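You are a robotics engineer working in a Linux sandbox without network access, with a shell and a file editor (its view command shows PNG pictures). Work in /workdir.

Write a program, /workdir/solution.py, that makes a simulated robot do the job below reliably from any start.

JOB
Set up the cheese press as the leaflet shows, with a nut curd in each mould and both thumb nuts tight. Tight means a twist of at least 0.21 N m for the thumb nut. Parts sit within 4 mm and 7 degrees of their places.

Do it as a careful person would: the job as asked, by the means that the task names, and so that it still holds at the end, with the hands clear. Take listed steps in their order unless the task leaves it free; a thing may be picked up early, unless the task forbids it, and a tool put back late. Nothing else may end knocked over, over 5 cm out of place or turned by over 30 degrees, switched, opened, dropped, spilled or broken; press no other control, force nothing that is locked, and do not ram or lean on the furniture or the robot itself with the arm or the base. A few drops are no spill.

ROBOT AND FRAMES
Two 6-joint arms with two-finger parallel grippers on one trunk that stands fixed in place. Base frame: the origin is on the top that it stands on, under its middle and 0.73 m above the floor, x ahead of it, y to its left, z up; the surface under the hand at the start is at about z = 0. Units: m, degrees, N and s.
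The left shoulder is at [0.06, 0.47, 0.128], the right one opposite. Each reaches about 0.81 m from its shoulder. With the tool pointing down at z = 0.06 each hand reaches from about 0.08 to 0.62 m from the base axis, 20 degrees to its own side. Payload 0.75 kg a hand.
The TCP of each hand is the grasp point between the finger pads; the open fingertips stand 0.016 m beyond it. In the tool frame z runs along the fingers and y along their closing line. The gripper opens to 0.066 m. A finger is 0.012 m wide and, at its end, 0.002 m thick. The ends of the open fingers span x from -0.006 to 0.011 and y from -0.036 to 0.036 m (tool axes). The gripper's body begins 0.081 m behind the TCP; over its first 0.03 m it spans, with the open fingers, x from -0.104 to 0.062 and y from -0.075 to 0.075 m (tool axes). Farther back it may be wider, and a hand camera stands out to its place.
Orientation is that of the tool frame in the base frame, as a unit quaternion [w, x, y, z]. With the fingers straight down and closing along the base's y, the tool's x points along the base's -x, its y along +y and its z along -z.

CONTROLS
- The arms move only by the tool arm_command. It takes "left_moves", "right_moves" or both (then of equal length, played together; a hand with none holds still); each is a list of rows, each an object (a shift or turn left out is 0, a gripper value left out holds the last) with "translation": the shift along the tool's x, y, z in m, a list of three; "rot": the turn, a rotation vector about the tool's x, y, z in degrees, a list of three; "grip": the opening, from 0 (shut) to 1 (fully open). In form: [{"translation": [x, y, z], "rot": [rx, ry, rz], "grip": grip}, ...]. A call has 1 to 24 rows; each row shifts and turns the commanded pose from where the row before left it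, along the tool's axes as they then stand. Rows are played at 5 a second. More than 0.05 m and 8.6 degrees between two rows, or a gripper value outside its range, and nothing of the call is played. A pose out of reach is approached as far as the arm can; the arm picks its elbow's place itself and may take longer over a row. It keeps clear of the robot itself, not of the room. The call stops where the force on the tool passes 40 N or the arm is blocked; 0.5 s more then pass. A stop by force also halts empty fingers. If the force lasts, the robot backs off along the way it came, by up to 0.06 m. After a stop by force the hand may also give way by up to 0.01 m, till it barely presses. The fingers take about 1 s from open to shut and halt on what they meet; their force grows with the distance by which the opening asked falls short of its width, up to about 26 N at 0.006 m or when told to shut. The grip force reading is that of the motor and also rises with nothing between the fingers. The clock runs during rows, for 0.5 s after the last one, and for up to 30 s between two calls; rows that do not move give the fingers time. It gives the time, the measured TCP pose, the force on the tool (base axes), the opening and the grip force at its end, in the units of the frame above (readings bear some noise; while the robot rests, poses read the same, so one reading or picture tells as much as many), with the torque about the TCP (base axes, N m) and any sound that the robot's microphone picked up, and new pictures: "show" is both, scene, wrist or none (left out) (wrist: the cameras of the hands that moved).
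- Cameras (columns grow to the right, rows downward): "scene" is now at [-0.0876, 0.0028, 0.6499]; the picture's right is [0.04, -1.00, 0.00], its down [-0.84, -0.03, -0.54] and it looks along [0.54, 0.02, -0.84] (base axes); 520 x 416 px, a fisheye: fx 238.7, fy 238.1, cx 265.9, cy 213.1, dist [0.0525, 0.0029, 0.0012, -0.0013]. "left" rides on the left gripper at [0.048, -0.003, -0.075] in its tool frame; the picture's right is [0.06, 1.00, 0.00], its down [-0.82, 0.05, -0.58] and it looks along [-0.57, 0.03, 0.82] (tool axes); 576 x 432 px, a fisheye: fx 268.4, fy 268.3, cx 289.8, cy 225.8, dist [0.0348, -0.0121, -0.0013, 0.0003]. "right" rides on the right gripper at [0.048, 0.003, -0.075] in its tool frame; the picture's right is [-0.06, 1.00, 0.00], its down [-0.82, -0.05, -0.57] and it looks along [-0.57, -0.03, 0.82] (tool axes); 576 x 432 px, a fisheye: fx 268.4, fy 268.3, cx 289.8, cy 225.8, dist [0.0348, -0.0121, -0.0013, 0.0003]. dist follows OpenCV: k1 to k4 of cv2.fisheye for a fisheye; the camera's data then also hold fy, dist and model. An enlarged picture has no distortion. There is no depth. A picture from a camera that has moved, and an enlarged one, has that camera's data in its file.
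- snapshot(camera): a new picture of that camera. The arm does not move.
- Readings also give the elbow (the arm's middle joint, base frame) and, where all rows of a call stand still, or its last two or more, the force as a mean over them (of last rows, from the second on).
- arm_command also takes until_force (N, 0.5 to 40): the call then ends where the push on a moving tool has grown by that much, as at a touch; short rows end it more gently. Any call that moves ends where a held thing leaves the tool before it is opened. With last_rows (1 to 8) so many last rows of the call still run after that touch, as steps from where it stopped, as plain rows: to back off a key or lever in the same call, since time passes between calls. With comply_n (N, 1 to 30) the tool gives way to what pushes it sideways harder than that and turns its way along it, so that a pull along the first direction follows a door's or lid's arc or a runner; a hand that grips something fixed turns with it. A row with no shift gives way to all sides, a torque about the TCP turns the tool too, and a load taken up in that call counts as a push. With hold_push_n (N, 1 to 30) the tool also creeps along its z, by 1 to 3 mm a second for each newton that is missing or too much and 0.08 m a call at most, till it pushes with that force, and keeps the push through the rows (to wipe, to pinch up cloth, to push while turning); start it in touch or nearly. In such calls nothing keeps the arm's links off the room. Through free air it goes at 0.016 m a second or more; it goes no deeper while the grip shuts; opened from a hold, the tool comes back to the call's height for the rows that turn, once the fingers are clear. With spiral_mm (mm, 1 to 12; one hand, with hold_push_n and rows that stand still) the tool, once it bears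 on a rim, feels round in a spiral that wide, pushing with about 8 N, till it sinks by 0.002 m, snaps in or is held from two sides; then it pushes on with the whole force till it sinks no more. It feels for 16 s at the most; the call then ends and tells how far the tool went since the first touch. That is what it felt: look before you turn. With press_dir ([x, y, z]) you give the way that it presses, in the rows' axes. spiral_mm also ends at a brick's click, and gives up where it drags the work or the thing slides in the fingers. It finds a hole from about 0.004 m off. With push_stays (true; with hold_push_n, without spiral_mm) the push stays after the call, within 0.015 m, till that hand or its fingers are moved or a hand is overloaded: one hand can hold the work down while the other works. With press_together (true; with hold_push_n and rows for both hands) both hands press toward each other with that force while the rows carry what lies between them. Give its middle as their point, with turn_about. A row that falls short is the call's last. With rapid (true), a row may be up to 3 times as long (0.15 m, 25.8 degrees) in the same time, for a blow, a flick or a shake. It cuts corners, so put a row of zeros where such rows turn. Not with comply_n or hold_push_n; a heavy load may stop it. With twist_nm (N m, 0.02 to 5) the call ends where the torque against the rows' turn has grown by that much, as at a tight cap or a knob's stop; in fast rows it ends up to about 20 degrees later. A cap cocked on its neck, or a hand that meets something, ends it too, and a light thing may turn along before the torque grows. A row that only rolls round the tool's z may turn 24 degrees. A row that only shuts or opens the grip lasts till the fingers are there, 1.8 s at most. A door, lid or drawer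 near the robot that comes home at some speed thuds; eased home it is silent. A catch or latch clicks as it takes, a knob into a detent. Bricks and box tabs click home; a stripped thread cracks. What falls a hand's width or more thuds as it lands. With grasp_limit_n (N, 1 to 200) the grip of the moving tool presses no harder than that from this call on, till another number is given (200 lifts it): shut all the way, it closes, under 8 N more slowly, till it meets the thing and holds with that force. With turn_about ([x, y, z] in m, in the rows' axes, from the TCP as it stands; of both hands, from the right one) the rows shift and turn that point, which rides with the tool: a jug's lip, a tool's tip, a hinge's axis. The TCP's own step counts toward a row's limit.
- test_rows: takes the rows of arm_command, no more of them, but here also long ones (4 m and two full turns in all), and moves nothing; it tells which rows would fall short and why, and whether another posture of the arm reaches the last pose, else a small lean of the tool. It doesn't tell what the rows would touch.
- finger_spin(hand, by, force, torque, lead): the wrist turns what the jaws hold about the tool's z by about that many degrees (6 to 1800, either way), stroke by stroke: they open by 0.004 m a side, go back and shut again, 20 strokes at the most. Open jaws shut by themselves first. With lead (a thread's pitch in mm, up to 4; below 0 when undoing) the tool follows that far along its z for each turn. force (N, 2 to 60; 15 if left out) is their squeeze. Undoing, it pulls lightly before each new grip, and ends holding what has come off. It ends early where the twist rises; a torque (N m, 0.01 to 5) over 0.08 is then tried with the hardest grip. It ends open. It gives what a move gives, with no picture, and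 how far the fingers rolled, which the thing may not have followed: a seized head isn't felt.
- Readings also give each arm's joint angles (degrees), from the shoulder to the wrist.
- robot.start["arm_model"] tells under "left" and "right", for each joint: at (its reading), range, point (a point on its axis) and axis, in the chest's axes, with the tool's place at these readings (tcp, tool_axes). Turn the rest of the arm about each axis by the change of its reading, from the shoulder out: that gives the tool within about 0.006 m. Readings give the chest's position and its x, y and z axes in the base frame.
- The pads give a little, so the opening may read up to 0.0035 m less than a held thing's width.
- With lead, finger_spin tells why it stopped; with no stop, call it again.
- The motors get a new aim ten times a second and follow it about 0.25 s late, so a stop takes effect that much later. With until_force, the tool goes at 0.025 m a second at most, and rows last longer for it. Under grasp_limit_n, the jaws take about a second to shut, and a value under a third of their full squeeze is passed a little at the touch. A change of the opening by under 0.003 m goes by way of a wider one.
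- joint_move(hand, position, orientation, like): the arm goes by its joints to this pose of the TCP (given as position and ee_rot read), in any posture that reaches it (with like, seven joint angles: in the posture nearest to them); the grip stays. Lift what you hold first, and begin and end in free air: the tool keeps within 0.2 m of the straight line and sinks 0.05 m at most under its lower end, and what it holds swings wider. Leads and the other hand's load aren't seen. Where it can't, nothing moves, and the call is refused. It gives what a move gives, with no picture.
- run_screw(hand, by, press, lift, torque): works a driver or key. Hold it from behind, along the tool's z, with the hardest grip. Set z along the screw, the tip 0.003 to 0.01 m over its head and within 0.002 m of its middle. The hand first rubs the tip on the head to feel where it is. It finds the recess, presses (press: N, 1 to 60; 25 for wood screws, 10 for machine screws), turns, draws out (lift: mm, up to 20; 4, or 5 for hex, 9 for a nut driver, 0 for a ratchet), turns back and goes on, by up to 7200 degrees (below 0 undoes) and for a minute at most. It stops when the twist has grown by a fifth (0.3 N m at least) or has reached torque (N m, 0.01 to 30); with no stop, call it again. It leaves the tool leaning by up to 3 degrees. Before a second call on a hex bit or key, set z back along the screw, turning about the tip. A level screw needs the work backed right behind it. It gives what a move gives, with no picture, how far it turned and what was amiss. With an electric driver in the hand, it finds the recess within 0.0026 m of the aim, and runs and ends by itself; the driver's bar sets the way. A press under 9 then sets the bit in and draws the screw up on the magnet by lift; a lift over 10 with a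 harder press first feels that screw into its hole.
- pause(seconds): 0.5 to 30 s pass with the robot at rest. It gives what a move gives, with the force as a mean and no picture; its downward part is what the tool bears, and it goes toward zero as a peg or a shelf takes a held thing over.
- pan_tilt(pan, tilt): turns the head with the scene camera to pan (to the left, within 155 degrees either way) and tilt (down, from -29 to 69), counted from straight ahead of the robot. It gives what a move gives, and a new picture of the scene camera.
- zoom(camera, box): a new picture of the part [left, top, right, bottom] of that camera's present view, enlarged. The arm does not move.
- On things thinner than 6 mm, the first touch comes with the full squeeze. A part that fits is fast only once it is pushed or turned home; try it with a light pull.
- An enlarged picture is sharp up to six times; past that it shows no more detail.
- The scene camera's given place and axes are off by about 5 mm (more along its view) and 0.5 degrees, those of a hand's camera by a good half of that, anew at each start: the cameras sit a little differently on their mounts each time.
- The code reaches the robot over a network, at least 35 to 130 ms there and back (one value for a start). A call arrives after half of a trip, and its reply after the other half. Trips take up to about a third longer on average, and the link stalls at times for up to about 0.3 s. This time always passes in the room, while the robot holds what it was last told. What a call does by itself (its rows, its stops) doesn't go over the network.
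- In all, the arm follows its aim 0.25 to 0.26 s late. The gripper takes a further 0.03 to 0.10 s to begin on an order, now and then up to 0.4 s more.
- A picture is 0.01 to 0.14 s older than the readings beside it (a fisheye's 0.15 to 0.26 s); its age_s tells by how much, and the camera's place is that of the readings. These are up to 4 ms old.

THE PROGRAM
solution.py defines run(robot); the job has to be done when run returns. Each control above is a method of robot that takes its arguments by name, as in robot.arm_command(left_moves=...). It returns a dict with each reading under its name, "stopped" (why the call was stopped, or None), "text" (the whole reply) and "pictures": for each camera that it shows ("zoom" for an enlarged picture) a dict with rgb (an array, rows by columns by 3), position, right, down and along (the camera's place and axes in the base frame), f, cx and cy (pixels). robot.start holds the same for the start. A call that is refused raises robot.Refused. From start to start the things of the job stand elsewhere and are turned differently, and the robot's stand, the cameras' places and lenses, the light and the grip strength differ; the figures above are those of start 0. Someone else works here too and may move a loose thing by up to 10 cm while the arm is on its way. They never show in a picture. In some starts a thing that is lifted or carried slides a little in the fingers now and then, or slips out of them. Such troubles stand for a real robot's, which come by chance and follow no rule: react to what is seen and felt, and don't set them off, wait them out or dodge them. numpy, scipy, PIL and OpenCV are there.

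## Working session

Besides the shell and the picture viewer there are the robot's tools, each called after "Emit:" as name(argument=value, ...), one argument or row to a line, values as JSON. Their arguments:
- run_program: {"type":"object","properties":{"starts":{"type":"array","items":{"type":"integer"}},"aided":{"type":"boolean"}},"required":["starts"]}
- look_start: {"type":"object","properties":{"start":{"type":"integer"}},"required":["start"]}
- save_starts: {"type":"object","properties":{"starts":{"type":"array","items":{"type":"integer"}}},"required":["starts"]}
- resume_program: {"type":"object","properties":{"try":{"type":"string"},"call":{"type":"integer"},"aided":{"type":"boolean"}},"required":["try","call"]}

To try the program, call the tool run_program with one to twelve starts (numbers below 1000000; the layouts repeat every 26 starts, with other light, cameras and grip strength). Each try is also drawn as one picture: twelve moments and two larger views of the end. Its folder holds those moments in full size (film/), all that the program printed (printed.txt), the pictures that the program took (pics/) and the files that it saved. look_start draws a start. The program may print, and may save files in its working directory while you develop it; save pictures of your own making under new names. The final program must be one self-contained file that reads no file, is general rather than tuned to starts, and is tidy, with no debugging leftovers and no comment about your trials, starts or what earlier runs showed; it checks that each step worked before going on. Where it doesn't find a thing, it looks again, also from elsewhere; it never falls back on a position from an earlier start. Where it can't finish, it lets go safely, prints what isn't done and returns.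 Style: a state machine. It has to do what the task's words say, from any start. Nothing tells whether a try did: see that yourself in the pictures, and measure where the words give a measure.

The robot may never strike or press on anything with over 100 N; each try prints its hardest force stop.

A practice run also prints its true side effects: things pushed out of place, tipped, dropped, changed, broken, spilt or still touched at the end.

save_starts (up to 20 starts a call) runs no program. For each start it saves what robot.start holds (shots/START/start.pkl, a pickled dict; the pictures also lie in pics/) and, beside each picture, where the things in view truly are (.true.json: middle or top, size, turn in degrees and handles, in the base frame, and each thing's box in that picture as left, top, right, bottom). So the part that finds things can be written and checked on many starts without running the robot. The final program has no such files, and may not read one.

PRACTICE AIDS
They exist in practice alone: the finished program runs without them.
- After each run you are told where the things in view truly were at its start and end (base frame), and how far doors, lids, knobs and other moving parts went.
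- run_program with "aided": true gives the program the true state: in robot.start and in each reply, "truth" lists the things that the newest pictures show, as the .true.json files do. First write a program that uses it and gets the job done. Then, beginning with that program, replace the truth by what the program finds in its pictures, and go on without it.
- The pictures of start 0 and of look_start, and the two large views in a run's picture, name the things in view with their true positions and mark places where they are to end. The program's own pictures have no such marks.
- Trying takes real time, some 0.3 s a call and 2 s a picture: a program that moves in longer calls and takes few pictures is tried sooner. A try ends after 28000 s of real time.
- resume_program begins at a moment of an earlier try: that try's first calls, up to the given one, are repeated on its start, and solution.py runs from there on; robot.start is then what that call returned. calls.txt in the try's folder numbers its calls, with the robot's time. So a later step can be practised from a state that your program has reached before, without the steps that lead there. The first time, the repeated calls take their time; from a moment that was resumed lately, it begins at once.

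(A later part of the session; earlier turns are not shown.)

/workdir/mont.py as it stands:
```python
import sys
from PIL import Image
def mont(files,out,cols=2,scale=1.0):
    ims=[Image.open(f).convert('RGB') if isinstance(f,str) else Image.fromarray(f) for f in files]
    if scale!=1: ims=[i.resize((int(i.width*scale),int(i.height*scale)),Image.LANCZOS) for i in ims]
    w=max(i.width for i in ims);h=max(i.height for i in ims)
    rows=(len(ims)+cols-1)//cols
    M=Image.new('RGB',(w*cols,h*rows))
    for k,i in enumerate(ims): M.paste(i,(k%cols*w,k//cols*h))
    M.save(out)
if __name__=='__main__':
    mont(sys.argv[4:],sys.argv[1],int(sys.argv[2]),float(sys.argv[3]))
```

View /workdir/v/a.png

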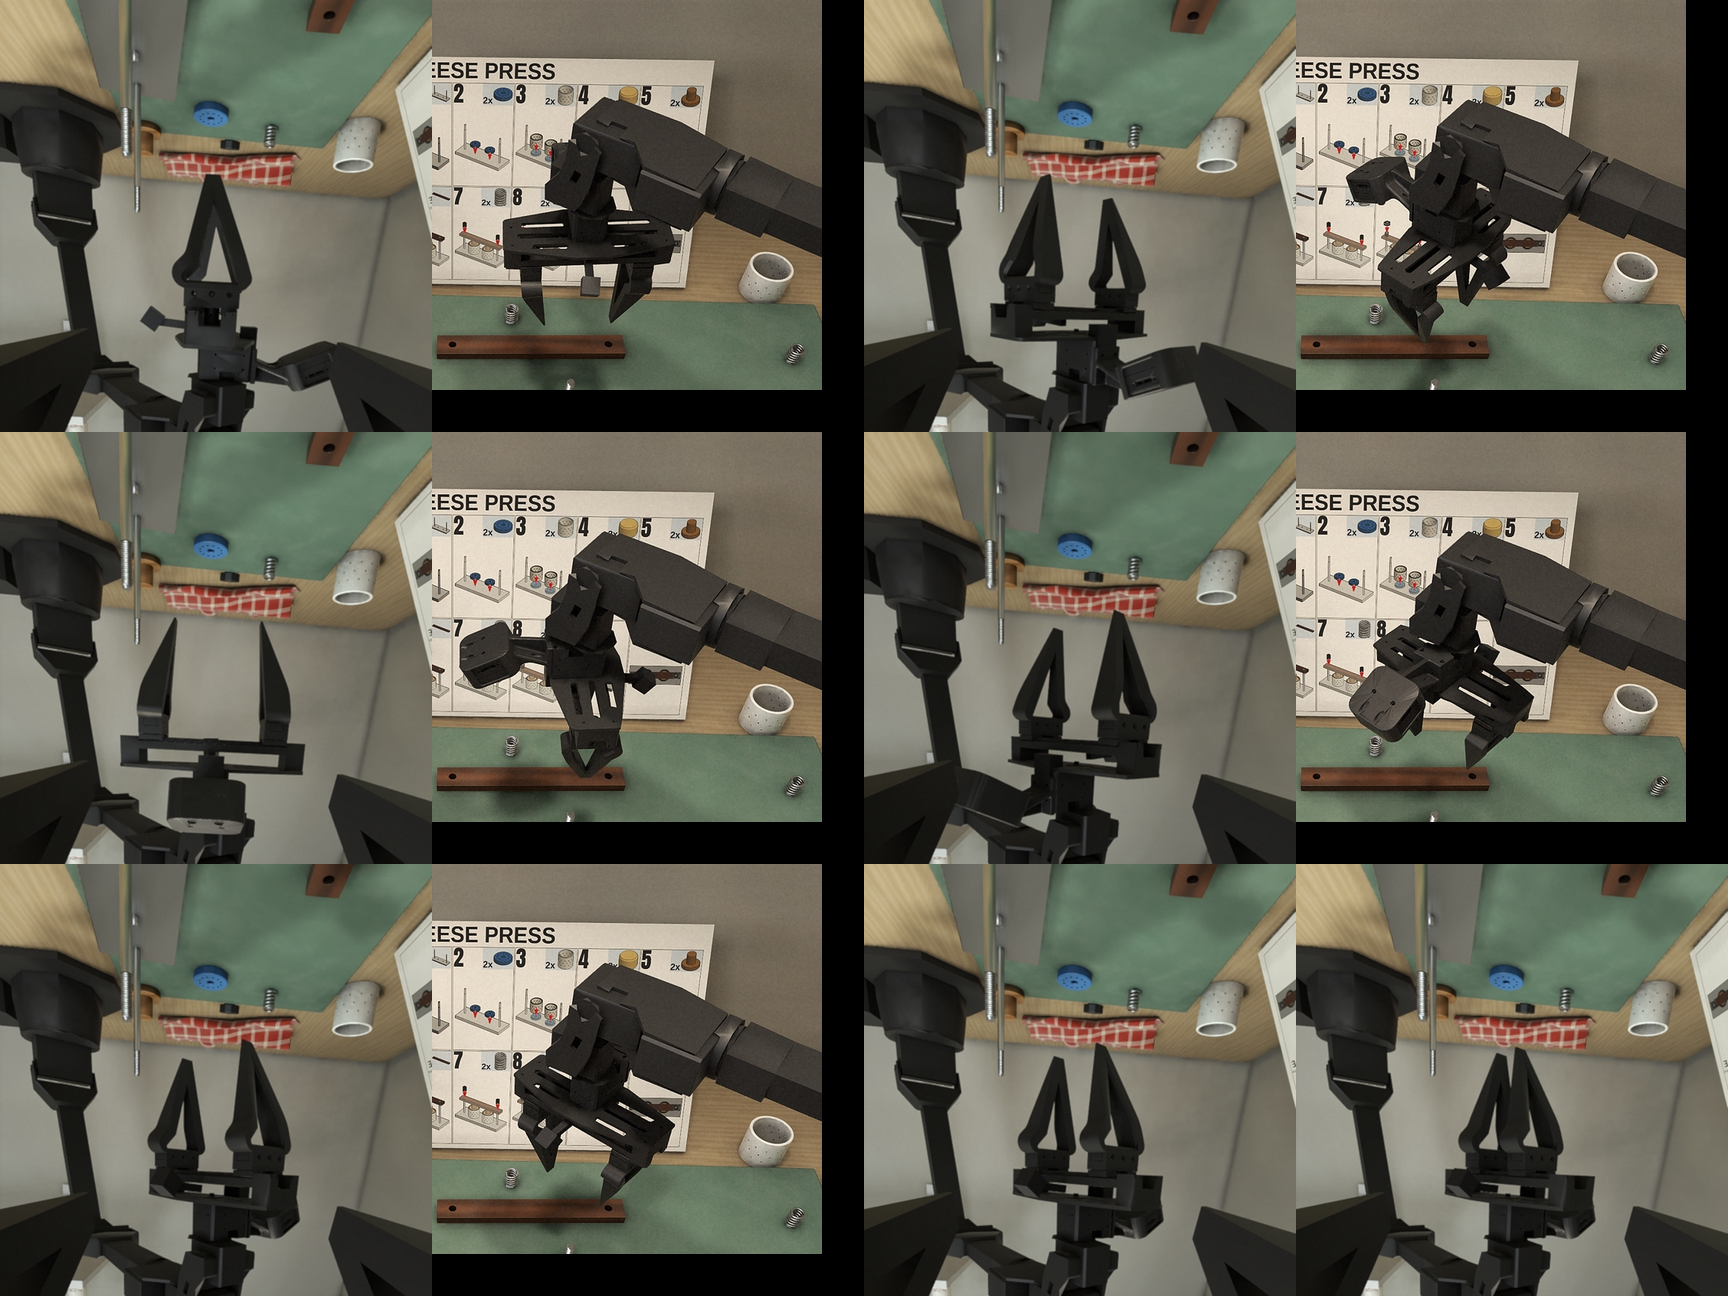

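```bash
cd /workdir; mkdir -p exp; cat > exp/head.py <<'E'
import numpy as np, pickle, time, cv2
from PIL import Image
from scipy.spatial.transform import Rotation as Rot
np.set_printoptions(precision=2,suppress=True,linewidth=200)
D=np.diag([-1.,1,-1])
def Rz(a): return Rot.from_euler('z',a,degrees=True).as_matrix()
def Ry(a): return Rot.from_euler('y',a,degrees=True).as_matrix()
def Rx(a): return Rot.from_euler('x',a,degrees=True).as_matrix()
def pose(r,h):
    q=r[h+'_ee_rot']; return np.array(r[h+'_position']),Rot.from_quat(q[1:]+q[:1]).as_matrix()
def quat(R):
    q=Rot.from_matrix(R).as_quat(); return [float(q[3]),*map(float,q[:3])]
LOG=[]
class Arm:
    def __init__(s,robot,h):
        s.robot=robot;s.h=h
        p,R=pose(robot.start,h); s.p=p+[0,0,0.03]; s.R=R
        s.r=robot.joint_move(hand=h,position=list(map(float,s.p)),orientation=quat(R))
    def go(s,p,R=None,grip=None,step=0.03,settle=1,**k):
        R=s.R if R is None else R; p=np.array(p,float)
        w=Rot.from_matrix(s.R.T@R).as_rotvec()
        n=max(1,int(np.ceil(max(np.linalg.norm(p-s.p)/step,np.degrees(np.linalg.norm(w))/8))))
        rows=[];Rc=s.R
        for i in range(n):
            rows.append({'translation':(Rc.T@(p-s.p)/n).tolist(),'rot':(np.degrees(w)/n).tolist()})
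            if grip is not None: rows[-1]['grip']=grip
            Rc=Rc@Rot.from_rotvec(w/n).as_matrix()
        rows+=[{}]*settle
        for i in range(0,len(rows),24):
            s.r=s.robot.arm_command(**{s.h+'_moves':rows[i:i+24]},**k)
            if s.r['stopped']: print('STOP',s.r['text'])
        s.p,s.R=p,R
        LOG.append(('move',s.h,p,R,{k:v for k,v in s.r.items() if k!='pictures'}))
        return s.r
    def to(s,p,R=None,**k):
        s.go(np.array(p)+[0,0,0.012],R,**k)
        m,_=pose(s.r,s.h)
        return s.go(s.p+p-m)
    def pr(s,tag):
        r=s.r;h=s.h;p,R=pose(r,h); print(tag,r['clock'],p*1000,(s.p-p)*1000,Rot.from_matrix(R@s.R.T).as_rotvec(degrees=True),r[h+'_wrist_force'],r[h+'_torque'],r[h+'_width'],r[h+'_finger_force'],r['stopped'])
    def snap(s,tag):
        p=s.robot.snapshot(camera=s.h)['pictures'][s.h]; LOG.append(('pic',s.h,tag,p,s.r)); return p
    def zoom(s,tag,box):
        p=s.robot.zoom(camera=s.h,box=[int(b) for b in box])['pictures']['zoom']; LOG.append(('zoom',s.h,tag,p,s.r)); return p
def proj(c,P):
    v=np.array([c['right'],c['down'],c['along']])@(np.array(P)-c['position'])
    r=np.hypot(v[0],v[1]);t=np.arctan2(r,v[2]);k=c['dist'];t=t*(1+k[0]*t**2+k[1]*t**4+k[2]*t**6+k[3]*t**8)
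    return np.array([c['cx']+c['f']*t*v[0]/r,c['cy']+c['fy']*t*v[1]/r])
def survey(robot):
    r=robot.pan_tilt(pan=0,tilt=57); c=r['pictures']['scene']; LOG.append(('pic','scene','survey',c,r))
    for x in (0.24,0.45):
        for y in (0.33,0.1,-0.13,-0.36):
            u=proj(c,[x,y,0.02]); w=45
            p=robot.zoom(camera='scene',box=[int(u[0]-w),int(u[1]-w),int(u[0]+w),int(u[1]+w)])['pictures']['zoom']; LOG.append(('zoom','scene','survey',p,None))
    return c
def save(robot):
    pickle.dump((robot.start.get('truth'),LOG),open('log.pkl','wb'))
E
cat exp/head.py > solution.py; cat >> solution.py <<'E'
def run(robot):
  try:
    A={h:Arm(robot,h) for h in('left','right')}
    park={'left':[0.3,0.6,0.3],'right':[0.3,-0.62,0.3]}
    for h in A: A[h].go(park[h],D)
    c=survey(robot)
    T=robot.start['truth']
    for name,h,xy,z,az in [('drain disc','left',(0.209,0.179),0.015,-65),('cheese mould','left',(0.418,0.256),0.035,-20),('nut curd','left',(0.294,0.003),0.024,-80),('wooden follower','left',(0.373,0.183),0.028,-10),('thumb nut','left',(0.311,0.247),0.018,-40),
        ('press spring','right',(0.398,-0.402),0.022,10),('bar','right',(0.412,-0.17),0.016,70),('rodtop','right',(0.226,-0.291),0.14,50),('rodfoot','right',(0.226,-0.291),0.02,85),('pin','right',(0.237,-0.23),0.025,30)]:
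        a=A[h]; P=np.array([*xy,z])
        d=Rz(az)[:,0]
        for el,tilt,dist in ((12,55,0.15),(60,0,0.15)):
            if name in('rodfoot','pin') and el==60: dist=0.3
            if name in('rodfoot','pin') and el==12: dist=0.19;el=25;tilt=45
            if name in('wooden follower',) and el==12: el=16
            R=Rz(az)@D@Ry(-tilt)
            cam=P+dist*(-d*np.cos(np.radians(el))+np.array([0,0,np.sin(np.radians(el))]))
            tcp=cam-R@[0.048,0,-0.075]
            a.go([*a.p[:2],0.22]); a.go([*tcp[:2],0.22],R); a.to(tcp); a.pr(name)
            p=a.snap(name); u=proj(p,P); w=70 if name.split()[-1] in('disc','mould','curd','follower') else 50
            a.zoom(name,[u[0]-w,max(0,u[1]-w),u[0]+w,u[1]+w])
        if name=='thumb nut': a.go([*a.p[:2],0.25]); a.go(park[h],D)
  finally: save(robot)
E
```

```text
(no output)
```

Emit:
run_program(
  starts=[0],
  aided=true,
)

```text
start 0: the program ran to its end; ended at 162 s after 135 calls; force stops 2, the hardest at 49 N; side effects: none; picture: runs/004_start0/film.png
truly, at the start (base frame, m): press base middle [0.244, -0.188, 0.083], turned -100.0 degrees; drain disc middle [0.209, 0.179, 0.015], turned 125.0 degrees; drain disc middle [0.31, -0.369, 0.015], turned 46.0 degrees; cheese mould middle [0.418, 0.256, 0.035], turned -14.0 degrees; cheese mould middle [0.527, -0.401, 0.025], turned 159.0 degrees; nut curd middle [0.294, 0.003, 0.024], turned -63.0 degrees; nut curd middle [0.204, -0.019, 0.024], turned -178.0 degrees; wooden follower middle [0.373, 0.183, 0.028], turned 84.0 degrees; wooden follower middle [0.207, -0.44, 0.028], turned -165.0 degrees; press spring middle [0.459, -0.044, 0.022], turned 65.0 degrees; press spring middle [0.398, -0.402, 0.022], turned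 111.0 degrees; cross bar middle [0.41, -0.067, 0.016], turned 91.0 degrees; thumb nut middle [0.311, 0.247, 0.018], turned -25.0 degrees; thumb nut middle [0.34, -0.474, 0.01], turned -155.0 degrees; green prep board middle [0.342, -0.102, 0.005], turned -91.0 degrees; leaflet middle [0.624, -0.084, 0.133], turned -90.0 degrees
truly, at the end (base frame, m): press base middle [0.244, -0.188, 0.083], turned -100.0 degrees; drain disc middle [0.209, 0.179, 0.015], turned 125.0 degrees; drain disc middle [0.31, -0.369, 0.015], turned 46.0 degrees; cheese mould middle [0.418, 0.256, 0.035], turned -14.0 degrees; cheese mould middle [0.527, -0.401, 0.025], turned 159.0 degrees; nut curd middle [0.294, 0.003, 0.024], turned -63.0 degrees; nut curd middle [0.204, -0.019, 0.024], turned -178.0 degrees; wooden follower middle [0.373, 0.183, 0.028], turned 84.0 degrees; wooden follower middle [0.207, -0.44, 0.028], turned -165.0 degrees; press spring middle [0.459, -0.044, 0.022], turned 65.0 degrees; press spring middle [0.398, -0.402, 0.022], turned 111.0 degrees; cross bar middle [0.41, -0.067, 0.016], turned 91.0 degrees; thumb nut middle [0.311, 0.247, 0.018], turned -25.0 degrees; thumb nut middle [0.34, -0.474, 0.01], turned -155.0 degrees; cream cloth middle [0.357, 0.4, 0.009], its own corners [[0.234, 0.305, 0.001], [0.241, 0.456, 0.001], [0.479, 0.5, 0.001], [0.478, 0.34, 0.001]], 43% lying open; green prep board middle [0.342, -0.102, 0.005], turned -91.0 degrees
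01, 0.0002, 0.1279]
chest axes: [[1.0, 0.0, 0.0001], [0.0, 1.0, -0.0001], [-0.0001, 0.0001, 1.0]]
head pan, tilt: [0.1, 57.0]
stops so far: 1, the hardest at 49 N
stopped in row 6 (right hand): the force on the tool passed its limit at 49 N (the readings are from after the stop); the commanded pose is now the measured one
press spring 108.9 [ 366.8 -408.7   68.1] [ 0.22  2.32 71.71] [-0.34  1.24 -0.24] [0.3, -0.7, -5.1] [0.07, -0.17, -0.02] 0.066 0.1 None
STOP clock: 115.4
left_position: [0.298, 0.261, 0.1217]
left_ee_rot: [0.419, 0.3, 0.841, -0.165]
left_wrist_force: [-0.1, 0.4, 0.0]
left_torque: [-0.02, -0.04, 0.05]
left_width: 0.066
left_finger_force: 0.0
left_joint angles: [41.7, -26.9, 0.0, 154.3, -150.8, 1.1, 152.9]
left_elbow: [-0.002, 0.5248, 0.423]
right_position: [0.4015, -0.2228, 0.0262]
right_ee_rot: [0.389, -0.507, 0.722, 0.265]
right_wrist_force: [-0.2, 0.3, 2.9]
right_torque: [0.33, 0.16, 0.01]
right_width: 0.066
right_finger_force: 0.0
right_joint angles: [18.0, 17.4, 0.0, 132.4, 104.4, 42.1, -144.9]
right_elbow: [0.1991, -0.425, 0.3969]
right joints allow a turn about the tool's z of: [320.0, -30.0]
chest position: [0.0001, 0.0002, 0.1279]
chest axes: [[1.0, 0.0, 0.0001], [0.0, 1.0, 0.0], [-0.0001, 0.0, 1.0]]
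head pan, tilt: [0.1, 57.0]
stops so far: 2, the hardest at 49 N
stopped in row 7 (right hand): the force on the tool passed its limit at 40 N (the readings are from after the stop); the commanded pose is now the measured one
bar 116.5 [ 393.2 -225.5   36.4] [-10.21  -0.24  36.38] [-0.05 -1.17  0.21] [6.3, 0.8, -5.8] [0.13, 0.03, 0.08] 0.066 0.0 None
bar 123.7 [ 402.8 -198.8   52.8] [-9.17 -0.54 40.51] [-0.74 -0.94  0.21] [5.3, 3.5, -2.7] [0.12, -0.08, -0.01] 0.066 0.1 None
rodtop 130.8 [ 187.2 -334.9  158.9] [-4.35  1.02 42.58] [-0.04 -1.2   0.55] [2.2, 0.2, -3.7] [-0.01, 0.17, 0.14] 0.066 0.0 None
rodtop 136.5 [ 206.9 -313.8  184.3] [-2.91  3.23 40.01] [-0.55 -1.27  0.21] [-0.1, -0.4, -3.9] [0.15, -0.03, 0.01] 0.066 0.1 None
rodfoot 142.8 [ 218.2 -374.9   77.7] [-9.86 -0.6  20.81] [ 0.45 -2.27  0.47] [5.7, -0.6, -2.6] [-0.04, -0.13, -0.1] 0.066 0.1 None
rodfoot 149.0 [ 216.9 -393.3  199.6] [-2.78  2.68 22.52] [-0.01 -2.03  0.06] [-1.1, -2.3, -3.7] [0.12, -0.15, 0.05] 0.066 0.0 None
pin 155.7 [ 165.5 -276.2   80.2] [-11.11   4.08  22.71] [-0.31 -2.74  0.33] [2.6, -3.1, -1.1] [0.06, 0.06, 0.14] 0.066 0.1 None
pin 161.8 [ 148.5 -282.   209.8] [-2.97  4.7  22.32] [ 0.29 -2.41  0.38] [-0.9, -4.4, -4.2] [0.14, -0.06, 0.04] 0.066 0.0 None
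```

```bash
cd /workdir; d=$(ls -d runs/* | tail -1); echo $d; grep -v '^\(left\|right\|chest\|head\)' $d/printed.txt | cut -c1-220; python3 mont.py v/a.png 4 0.8 $(ls $d/pics/*zoom.png | tail -n +9 | head -12);python3 mont.py v/b.png 4 0.8 $(ls $d/pics/*zoom.png | tail -n +21)
```

```text
runs/004_start0
drain disc 21.1 [185.  231.5  40.8] [ -0.72   1.89 -62.52] [-0.07  0.03  0.21] [0.4, -0.6, 5.3] [0.14, 0.07, 0.0] 0.066 0.0 None
drain disc 30.1 [197.8 202.9  71. ] [  0.18  -0.16 -63.59] [0.06 0.1  0.07] [0.8, -1.1, 2.4] [0.13, 0.12, -0.01] 0.066 0.1 None
cheese mould 38.9 [363.7 274.8  62.5] [  1.56   0.91 -62.52] [-0.02  0.1   0.11] [0.8, -1.3, 4.0] [0.06, 0.18, -0.05] 0.066 0.1 None
cheese mould 47.0 [392.  266.1  92.3] [  0.26  -1.33 -63.89] [ 0.34 -0.06 -0.15] [0.9, -0.8, 2.6] [0.1, 0.13, -0.03] 0.066 0.1 None
nut curd 55.7 [283.8  60.5  49.8] [ -0.16   0.65 -60.42] [ 0.53 -0.11  0.41] [0.1, -1.5, 3.2] [0.13, -0.03, 0.02] 0.066 0.1 None
nut curd 63.7 [287.3  31.2  87.7] [  1.22  -0.42 -45.79] [0.84 0.64 0.23] [3.3, -6.2, 1.2] [0.12, 0.11, -0.02] 0.066 0.0 None
wooden follower 72.3 [318.6 190.8  65.9] [  0.24   1.18 -59.21] [-0.93 -0.06  0.59] [0.8, 1.2, 3.3] [0.01, -0.08, 0.11] 0.066 0.1 None
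wooden follower 80.4 [346.3 186.6  84.3] [  2.12  -0.12 -57.59] [-0.46  0.04  0.13] [0.8, -0.1, 2.9] [0.14, 0.06, -0.04] 0.066 0.0 None
thumb nut 88.4 [267.9 285.1 122.7] [  -2.28   -1.75 -143.92] [-0.8   0.42 -0.03] [-2.2, -1.1, 2.4] [0.09, 0.04, 0.13] 0.066 0.1 None
thumb nut 93.2 [308.2 248.1 117.7] [  6.03  -3.79 -78.59] [-35.73 -41.09   0.9 ] [-1.5, 2.9, 2.2] [0.05, 0.16, -0.08] 0.066 0.1 None
press spring 102.1 [ 342.2 -411.8  126.9] [  -2.95    0.74 -145.82] [ 0.25 -0.01  0.22] [-0.7, 3.3, 2.6] [-0.07, 0.03, -0.12] 0.066 0.0 None
STOP clock: 107.7
stops so far: 1, the hardest at 49 N
stopped in row 6 (right hand): the force on the tool passed its limit at 49 N (the readings are from after the stop); the commanded pose is now the measured one
press spring 108.9 [ 366.8 -408.7   68.1] [ 0.22  2.32 71.71] [-0.34  1.24 -0.24] [0.3, -0.7, -5.1] [0.07, -0.17, -0.02] 0.066 0.1 None
STOP clock: 115.4
stops so far: 2, the hardest at 49 N
stopped in row 7 (right hand): the force on the tool passed its limit at 40 N (the readings are from after the stop); the commanded pose is now the measured one
bar 116.5 [ 393.2 -225.5   36.4] [-10.21  -0.24  36.38] [-0.05 -1.17  0.21] [6.3, 0.8, -5.8] [0.13, 0.03, 0.08] 0.066 0.0 None
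bar 123.7 [ 402.8 -198.8   52.8] [-9.17 -0.54 40.51] [-0.74 -0.94  0.21] [5.3, 3.5, -2.7] [0.12, -0.08, -0.01] 0.066 0.1 None
rodtop 130.8 [ 187.2 -334.9  158.9] [-4.35  1.02 42.58] [-0.04 -1.2   0.55] [2.2, 0.2, -3.7] [-0.01, 0.17, 0.14] 0.066 0.0 None
rodtop 136.5 [ 206.9 -313.8  184.3] [-2.91  3.23 40.01] [-0.55 -1.27  0.21] [-0.1, -0.4, -3.9] [0.15, -0.03, 0.01] 0.066 0.1 None
rodfoot 142.8 [ 218.2 -374.9   77.7] [-9.86 -0.6  20.81] [ 0.45 -2.27  0.47] [5.7, -0.6, -2.6] [-0.04, -0.13, -0.1] 0.066 0.1 None
rodfoot 149.0 [ 216.9 -393.3  199.6] [-2.78  2.68 22.52] [-0.01 -2.03  0.06] [-1.1, -2.3, -3.7] [0.12, -0.15, 0.05] 0.066 0.0 None
pin 155.7 [ 165.5 -276.2   80.2] [-11.11   4.08  22.71] [-0.31 -2.74  0.33] [2.6, -3.1, -1.1] [0.06, 0.06, 0.14] 0.066 0.1 None
pin 161.8 [ 148.5 -282.   209.8] [-2.97  4.7  22.32] [ 0.29 -2.41  0.38] [-0.9, -4.4, -4.2] [0.14, -0.06, 0.04] 0.066 0.0 None
```

View /workdir/v/a.png

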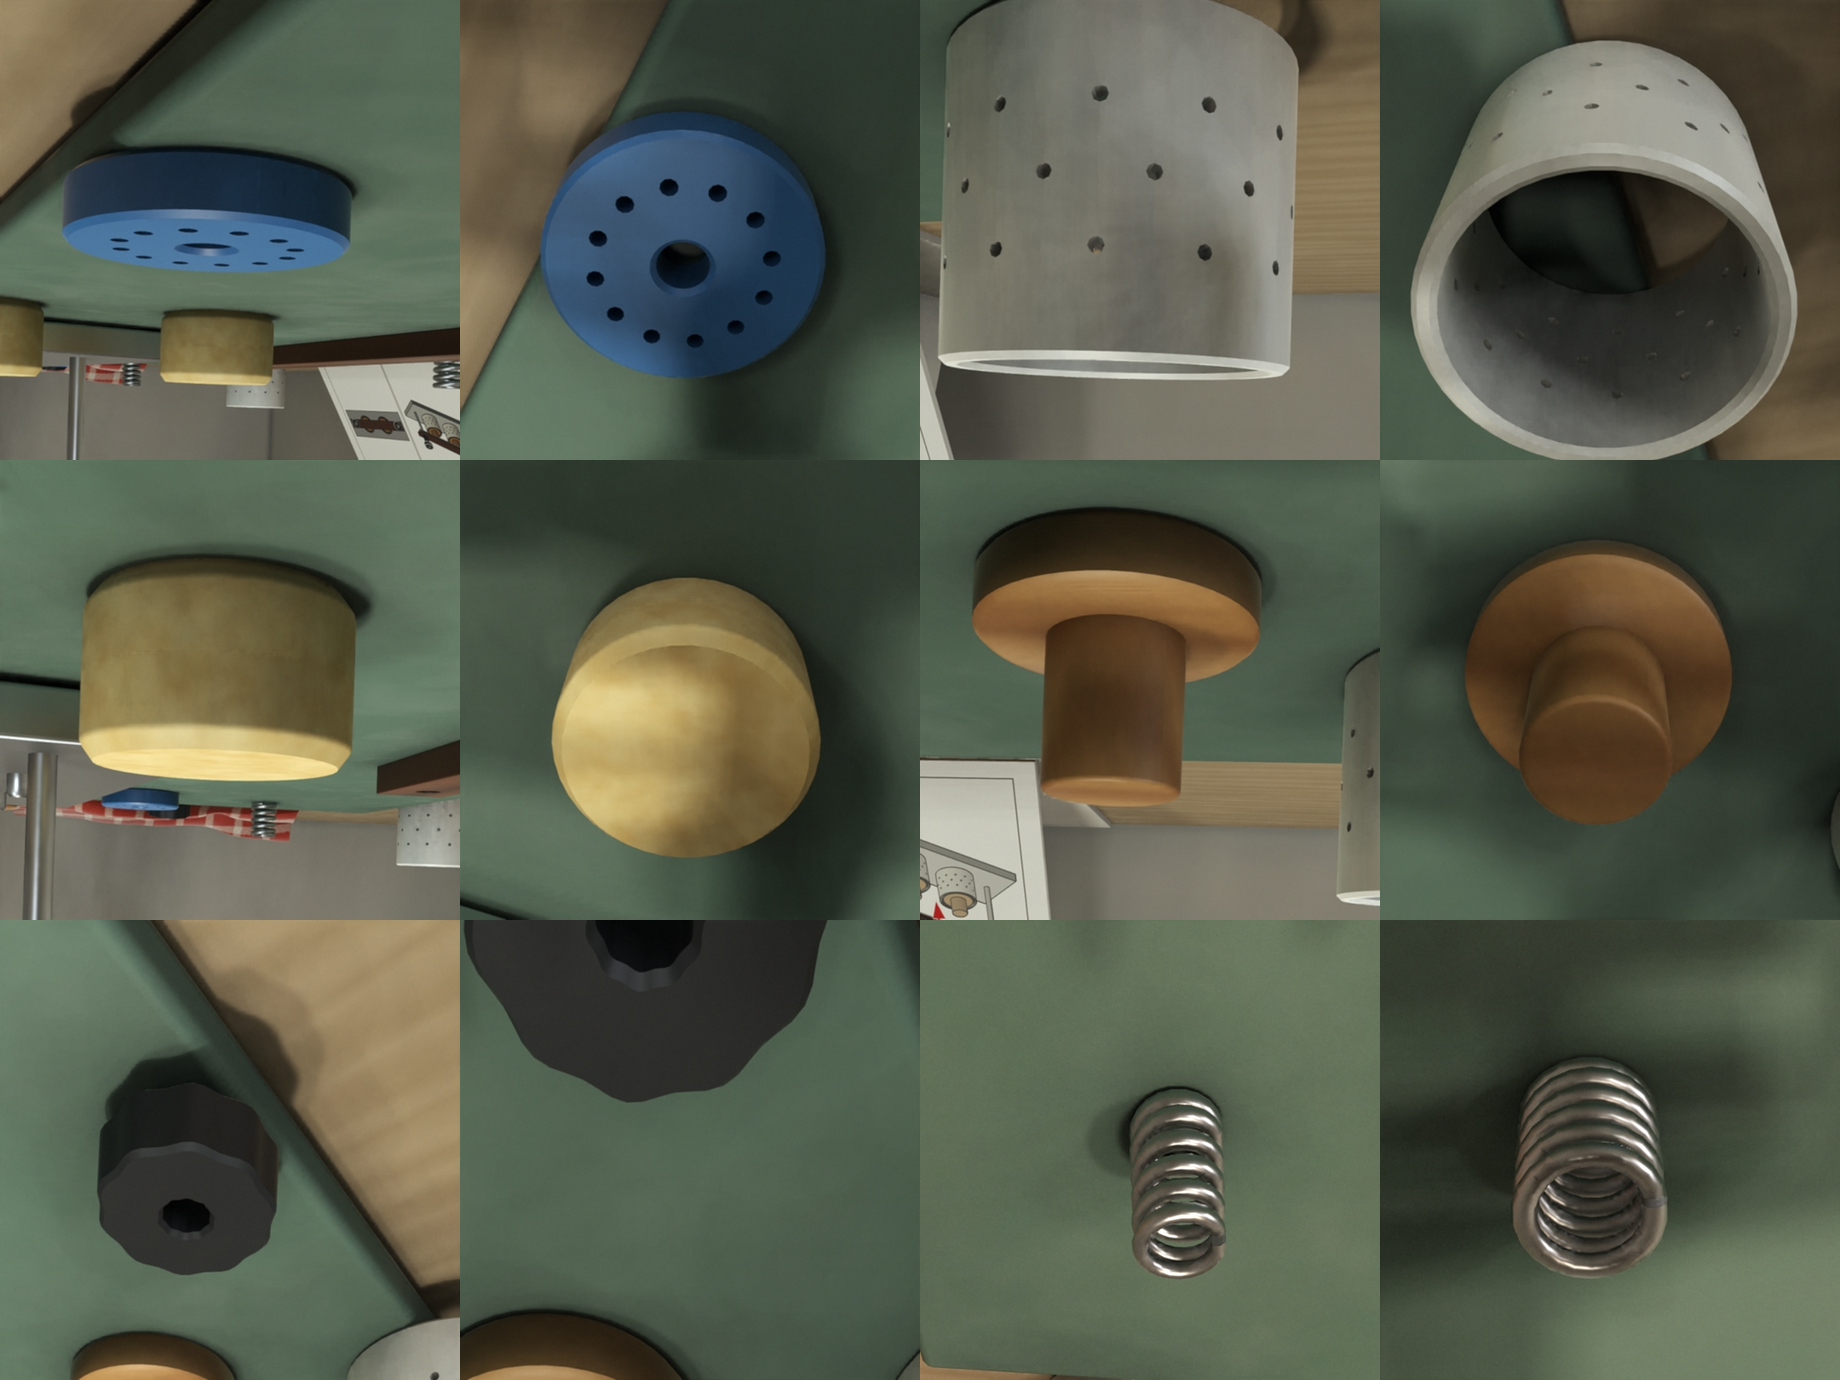

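View /workdir/v/b.png

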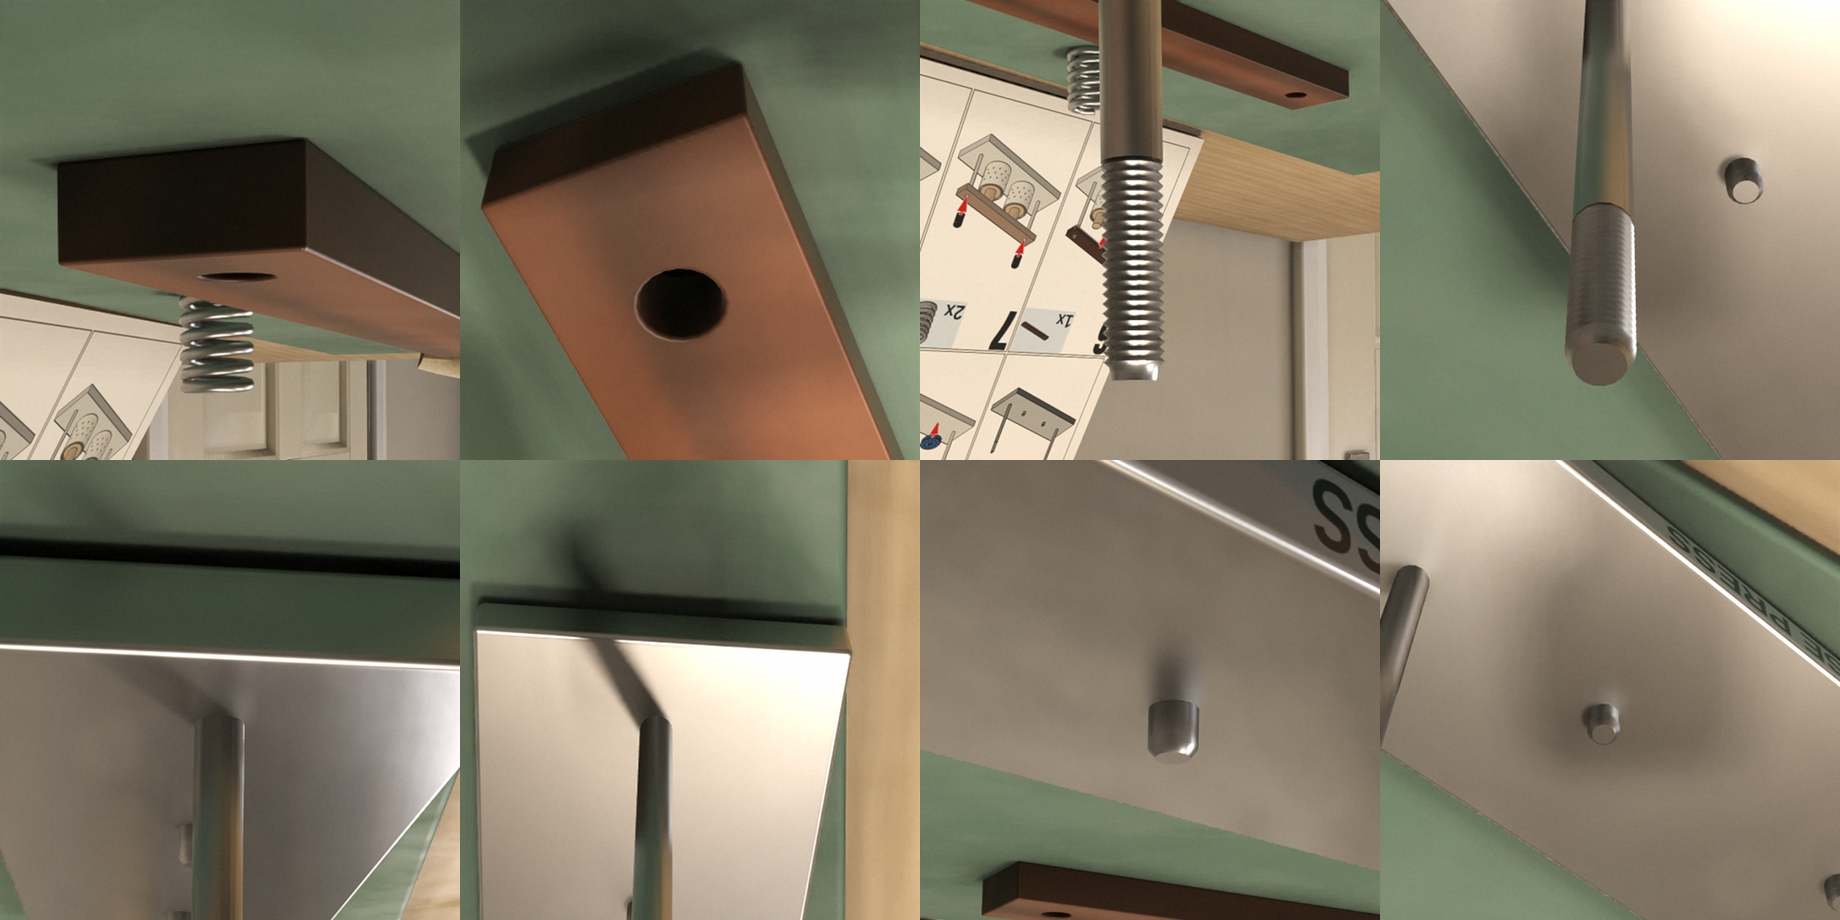

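```bash
cd /workdir; python3 - <<'E'
exec(open('exp/head.py').read())
T,L=pickle.load(open('runs/004_start0/log.pkl','rb'))
for l in L:
    if l[0]=='move':
        _,h,p,R,r=l; m,Rm=pose(r,h)
        if r['clock']<48 or 80<r['clock']<110: print(h,r['clock'],p*1000,(p-m)*1000,Rot.from_matrix(Rm@R.T).as_rotvec(degrees=True),r[h+'_joint angles'],[x for x in r['text'].split('\n') if not x.startswith(('left_','right_','chest','head','clock','left joints','right joints'))])
E
```

```text
left 6.0 [300. 600. 300.] [3.8 2.9 4.2] [-0.34  0.92  0.  ] [-28.1, -15.4, 0.0, 93.4, -0.2, 102.9, -28.2] []
right 10.0 [ 300. -620.  300.] [ 2.5 -1.5  5.4] [ 0.11  0.69 -0.11] [-31.8, -13.4, 0.0, 91.7, -0.3, 102.4, -31.8] []
left 13.6 [300. 600. 220.] [-0.8 -0.6  3.9] [-0.34  1.03 -0.11] [-28.3, -15.3, 0.0, 108.6, -0.2, 87.8, -28.4] []
left 17.0 [184.59 231.34 220.  ] [ 0.39 -0.56 -1.7 ] [-0.08  0.1   0.35] [58.9, -50.4, 0.0, 145.9, 9.7, 30.0, -11.6] []
left 19.1 [184.59 231.34  54.49] [ -0.31   2.04 -64.21] [-0.05 -0.71 -0.15] [59.4, -39.1, 0.0, 162.6, 72.6, 4.5, -76.3] ["left hand out of reach, approached as far as the arm can: row 4 (row 4: the arm can't take that pose from this posture; short by 0.006 m and 0.0 degrees)"]
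left 21.1 [184.28 233.39 -21.72] [ -0.72   1.89 -62.52] [-0.07  0.03  0.21] [58.4, -12.3, 0.0, 170.4, 170.3, 33.2, -175.5] []
left 24.7 [184.28 233.39 220.  ] [ -1.22   1.39 -50.1 ] [1.41 0.92 0.2 ] [58.3, -49.6, 0.0, 135.4, 7.9, 41.3, -9.7] []
left 26.9 [197.59 203.47 220.  ] [ -0.61  -0.03 -57.2 ] [0.5  0.36 0.07] [62.6, -10.2, 0.0, 92.0, 0.0, 98.9, -2.4] []
left 28.7 [197.59 203.47  81.9 ] [  0.39  -0.73 -62.5 ] [0.06 0.1  0.07] [62.7, -8.8, 0.0, 116.1, 0.0, 72.7, -2.2] []
left 30.1 [197.98 202.74   7.41] [  0.18  -0.16 -63.59] [0.06 0.1  0.07] [62.7, -2.4, 0.0, 124.6, 0.0, 58.0, -2.2] []
left 32.9 [197.98 202.74 220.  ] [ -0.62   1.94 -52.9 ] [1.32 0.79 0.16] [62.7, -9.2, 0.0, 91.8, 0.0, 99.1, -2.1] []
left 35.6 [363.73 275.75 220.  ] [ -2.57   3.65 -51.6 ] [0.98 1.39 0.38] [43.0, -27.6, 0.0, 123.3, -31.6, 37.8, 40.0] []
left 37.4 [363.73 275.75  74.49] [  1.53  -0.05 -62.51] [-0.14  0.02  0.32] [43.2, -18.1, 0.0, 145.0, -88.7, 19.0, 102.7] []
left 38.9 [365.26 275.71  -0.02] [  1.56   0.91 -62.52] [-0.02  0.1   0.11] [42.9, -2.9, 0.0, 150.5, -135.8, 27.1, 152.8] []
left 41.5 [365.26 275.71 220.  ] [  0.06   0.61 -47.  ] [1.61 1.69 0.3 ] [42.8, -27.9, 0.0, 124.3, -31.7, 37.5, 39.8] []
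left 43.8 [392.63 265.23 220.  ] [  2.43  -0.67 -57.4 ] [ 0.55  0.48 -0.04] [31.9, 7.2, 0.0, 71.5, -0.3, 102.0, 11.8] []
left 45.4 [392.63 265.23 101.9 ] [ -0.37  -0.47 -61.5 ] [ 0.38  0.17 -0.04] [31.7, 7.3, 0.0, 93.3, -0.2, 79.8, 11.6] []
left 47.0 [392.26 264.77  28.41] [  0.26  -1.33 -63.89] [ 0.34 -0.06 -0.15] [31.7, 10.9, 0.0, 102.6, -0.2, 66.8, 11.6] []
left 80.4 [348.42 186.48  26.71] [  2.12  -0.12 -57.59] [-0.46  0.04  0.13] [44.5, 13.4, 0.0, 100.6, 0.4, 65.6, 34.4] []
left 82.9 [348.42 186.48 220.  ] [  1.62   0.28 -46.  ] [ 0.32  1.01 -0.1 ] [44.5, 10.2, 0.0, 69.7, 0.4, 101.1, 34.4] []
left 85.3 [266.76 284.12 220.  ] [ -0.54   1.12 -51.9 ] [0.11 0.52 0.14] [44.8, -47.9, 0.0, 135.1, -6.3, 38.6, 8.0] []
left 87.6 [266.76 284.12  57.49] [ -1.14  -0.78 -66.71] [-1.04  0.5  -0.03] [43.0, -37.9, 0.0, 160.9, -45.2, 2.6, 47.7] ["left hand out of reach, approached as far as the arm can: row 6 (row 6: the arm can't take that pose from this posture; short by 0.007 m and 0.0 degrees)"]
left 88.4 [265.62 283.35 -21.22] [  -2.28   -1.75 -143.92] [-0.8   0.42 -0.03] [43.1, -37.6, 0.0, 161.1, -54.8, 2.5, 57.2] ["left hand out of reach, approached as far as the arm can: row 1 (row 1: the arm can't take that pose from this posture; short by 0.025 m and 0.0 degrees)"]
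left 89.6 [265.62 283.35 220.  ] [-0.88 -1.35 98.3 ] [-0.56  0.66  0.2 ] [44.0, -37.6, 0.0, 161.1, -60.7, 3.3, 63.7] ["left hand out of reach, approached as far as the arm can: row 1 (row 1: the arm can't take that pose from this posture; short by 0.023 m and 0.0 degrees)"]
left 90.5 [290.32 264.36 220.  ] [ 24.32 -20.34  99.5 ] [-35.58 -41.39   0.63] [44.4, -37.6, 0.0, 161.1, -59.8, 3.8, 63.1] ["left hand out of reach, approached as far as the arm can: row 1 (row 1: the arm can't take that pose from this posture; short by 0.005 m and 7.0 degrees)"]
left 91.3 [290.32 264.36  84.9 ] [ 23.92 -20.04 -33.8 ] [-35.37 -41.18   0.56] [44.1, -36.9, 0.0, 161.1, -62.2, 3.4, 65.3] ["left hand out of reach, approached as far as the arm can: row 1 (row 1: the arm can't take that pose from this posture; short by 0.024 m and 0.0 degrees)"]
left 93.2 [314.23 244.31  39.11] [  6.03  -3.79 -78.59] [-35.73 -41.09   0.9 ] [43.1, -22.1, 0.0, 152.6, -156.5, 5.3, 159.5] []
left 94.5 [314.23 244.31 250.  ] [ 15.43 -13.19 126.1 ] [-35.7  -40.69   0.07] [42.1, -26.4, 0.0, 153.8, -152.4, 1.6, 154.3] ["left hand out of reach, approached as far as the arm can: row 1 (row 1: the arm can't take that pose from this posture; short by 0.007 m and 0.0 degrees)"]
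left 95.3 [300. 600. 300.] [  1.3 340.4 177.3] [-19.87 -51.   -36.34] [41.8, -26.7, 0.0, 154.0, -150.9, 1.2, 153.0] ["left hand out of reach, approached as far as the arm can: row 1 (row 1: the arm can't take that pose from this posture; short by 0.028 m and 3.0 degrees)"]
right 96.7 [ 300. -620.  220.] [-0.7  0.9  7.2] [ 1.03  1.49 -0.23] [-32.1, -12.8, 0.0, 106.9, 0.0, 87.8, -31.9] []
right 99.2 [ 341.12 -412.03  220.  ] [-1.08  0.57  5.  ] [-0.38  1.37 -0.3 ] [14.0, -44.6, 0.0, 144.2, -8.0, 27.2, 9.6] []
right 101.3 [ 341.12 -412.03   61.49] [ -1.88   0.97 -68.41] [ 0.53 -0.19 -0.55] [13.4, -35.9, 0.0, 158.6, -53.5, 3.6, 56.0] ["right hand out of reach, approached as far as the arm can: row 4 (row 4: the arm can't take that pose from this posture; short by 0.014 m and 0.0 degrees)"]
right 102.1 [ 339.25 -411.06  -18.92] [  -2.95    0.74 -145.82] [ 0.25 -0.01  0.22] [13.4, -35.5, 0.0, 159.0, -59.1, 2.9, 61.0] ["right hand out of reach, approached as far as the arm can: row 1 (row 1: the arm can't take that pose from this posture; short by 0.024 m and 0.0 degrees)"]
right 103.4 [ 339.25 -411.06  220.  ] [-1.95  0.94 94.7 ] [0.15 0.55 0.06] [13.6, -35.5, 0.0, 159.0, -53.7, 3.4, 55.8] ["right hand out of reach, approached as far as the arm can: row 1 (row 1: the arm can't take that pose from this posture; short by 0.026 m and 0.0 degrees)"]
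right 105.9 [ 371.41 -406.69  220.  ] [ 1.61  1.41 94.9 ] [-0.06  0.68  0.33] [11.2, -4.0, 0.0, 114.9, 0.1, 69.9, 0.9] []
right 107.7 [ 371.41 -406.69   88.9 ] [-4.39  0.31 62.9 ] [ 0.03 -0.34 -0.48] [11.3, 6.3, 0.0, 124.0, 0.0, 49.5, 1.8] ['stops so far: 1, the hardest at 49 N', 'stopped in row 6 (right hand): the force on the tool passed its limit at 49 N (the readings are from after the stop); the commanded pose is now the measured one']
right 108.9 [ 367.02 -406.38  139.81] [ 0.22  2.32 71.71] [-0.34  1.24 -0.24] [11.4, 0.7, 0.0, 121.4, -0.1, 59.2, 1.5] ['stops so far: 1, the hardest at 49 N']
```

```bash
cd /workdir; cat >> exp/head.py <<'E'
SH={'left':np.array([0.06,0.47,0.128]),'right':np.array([0.06,-0.47,0.128])}
def ik(h,p,R):
    w=np.array(p)-0.1997*R[:,2]-SH[h]; L1,L2=0.3059,0.3
    c=(w@w-L1*L1-L2*L2)/(2*L1*L2)
    if abs(c)>1: return None
    b=np.arccos(c);a=np.arctan2(np.hypot(*w[:2]),w[2])-np.arctan2(L2*np.sin(b),L1+L2*c);q1=np.arctan2(w[1],w[0])
    a,b,q1=np.degrees([a,b,q1])
    e=Rot.from_matrix((Rz(q1)@Ry(a+b)).T@R).as_euler('ZYZ',degrees=True)
    return np.array([q1,a-11.24,b+11.24,*e])
E
cat exp/head.py > solution.py; cat >> solution.py <<'E'
def run(robot):
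  try:
    rng=np.random.default_rng(1)
    A={h:Arm(robot,h) for h in('left','right')}
    park={'left':[0.25,0.68,0.25],'right':[0.25,-0.68,0.25]}
    for h in A: A[h].go(park[h],D)
    c=survey(robot)
    T=[l for l in LOG if l[0]=='pic'][0][4]['truth']
    B=np.array([t for t in T if t['name']=='press base'][0]['centre']); by=[t for t in T if t['name']=='press base'][0]['yaw']
    rods=[B[:2]+s*0.105*Rz(by)[:2,0] for s in(1,-1)]
    for h,sg in(('left',1),('right',-1)):
        a=A[h]
        a.go([0.33,sg*0.3,0.24],Rz(-sg*90)@D)
        for g in (1,0.6,0.3,0,1):
            a.go(a.p,grip=g,settle=6); a.snap(f'finger{g}')
        for t in T:
            if t['name'].split()[-1] not in('disc','mould','curd','follower','spring','nut','bar','base'): continue
            P=np.array(t['centre']); d=P[:2]-SH[h][:2]
            if np.linalg.norm(d)>0.53 or np.linalg.norm(d)<0.2: continue
            yaw=np.degrees(np.arctan2(d[1],d[0]))+rng.uniform(-70,70)
            z=t['foot_top_z'][1]+0.065
            if min(np.linalg.norm(P[:2]-r) for r in rods)<0.14 or (P[0]>0.46 and abs(P[1])<0.4): z=0.21
            a.go([*P[:2],0.215],Rz(yaw)@D)
            if 'out of reach' in a.r['text']: print(a.r['text']); return
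            a.go([*P[:2],z],settle=2); a.pr(t['name']); a.snap(t['name'])
            for k in range(2): a.go(a.p+rng.normal(size=3)*[0.004,0.004,0.004])
            a.go([*P[:2],0.215],settle=2); a.snap('high')
        a.go([0.33,sg*0.3,0.24],D)
        a.go(park[h],D)
  finally: save(robot)
E
```

```text
(no output)
```

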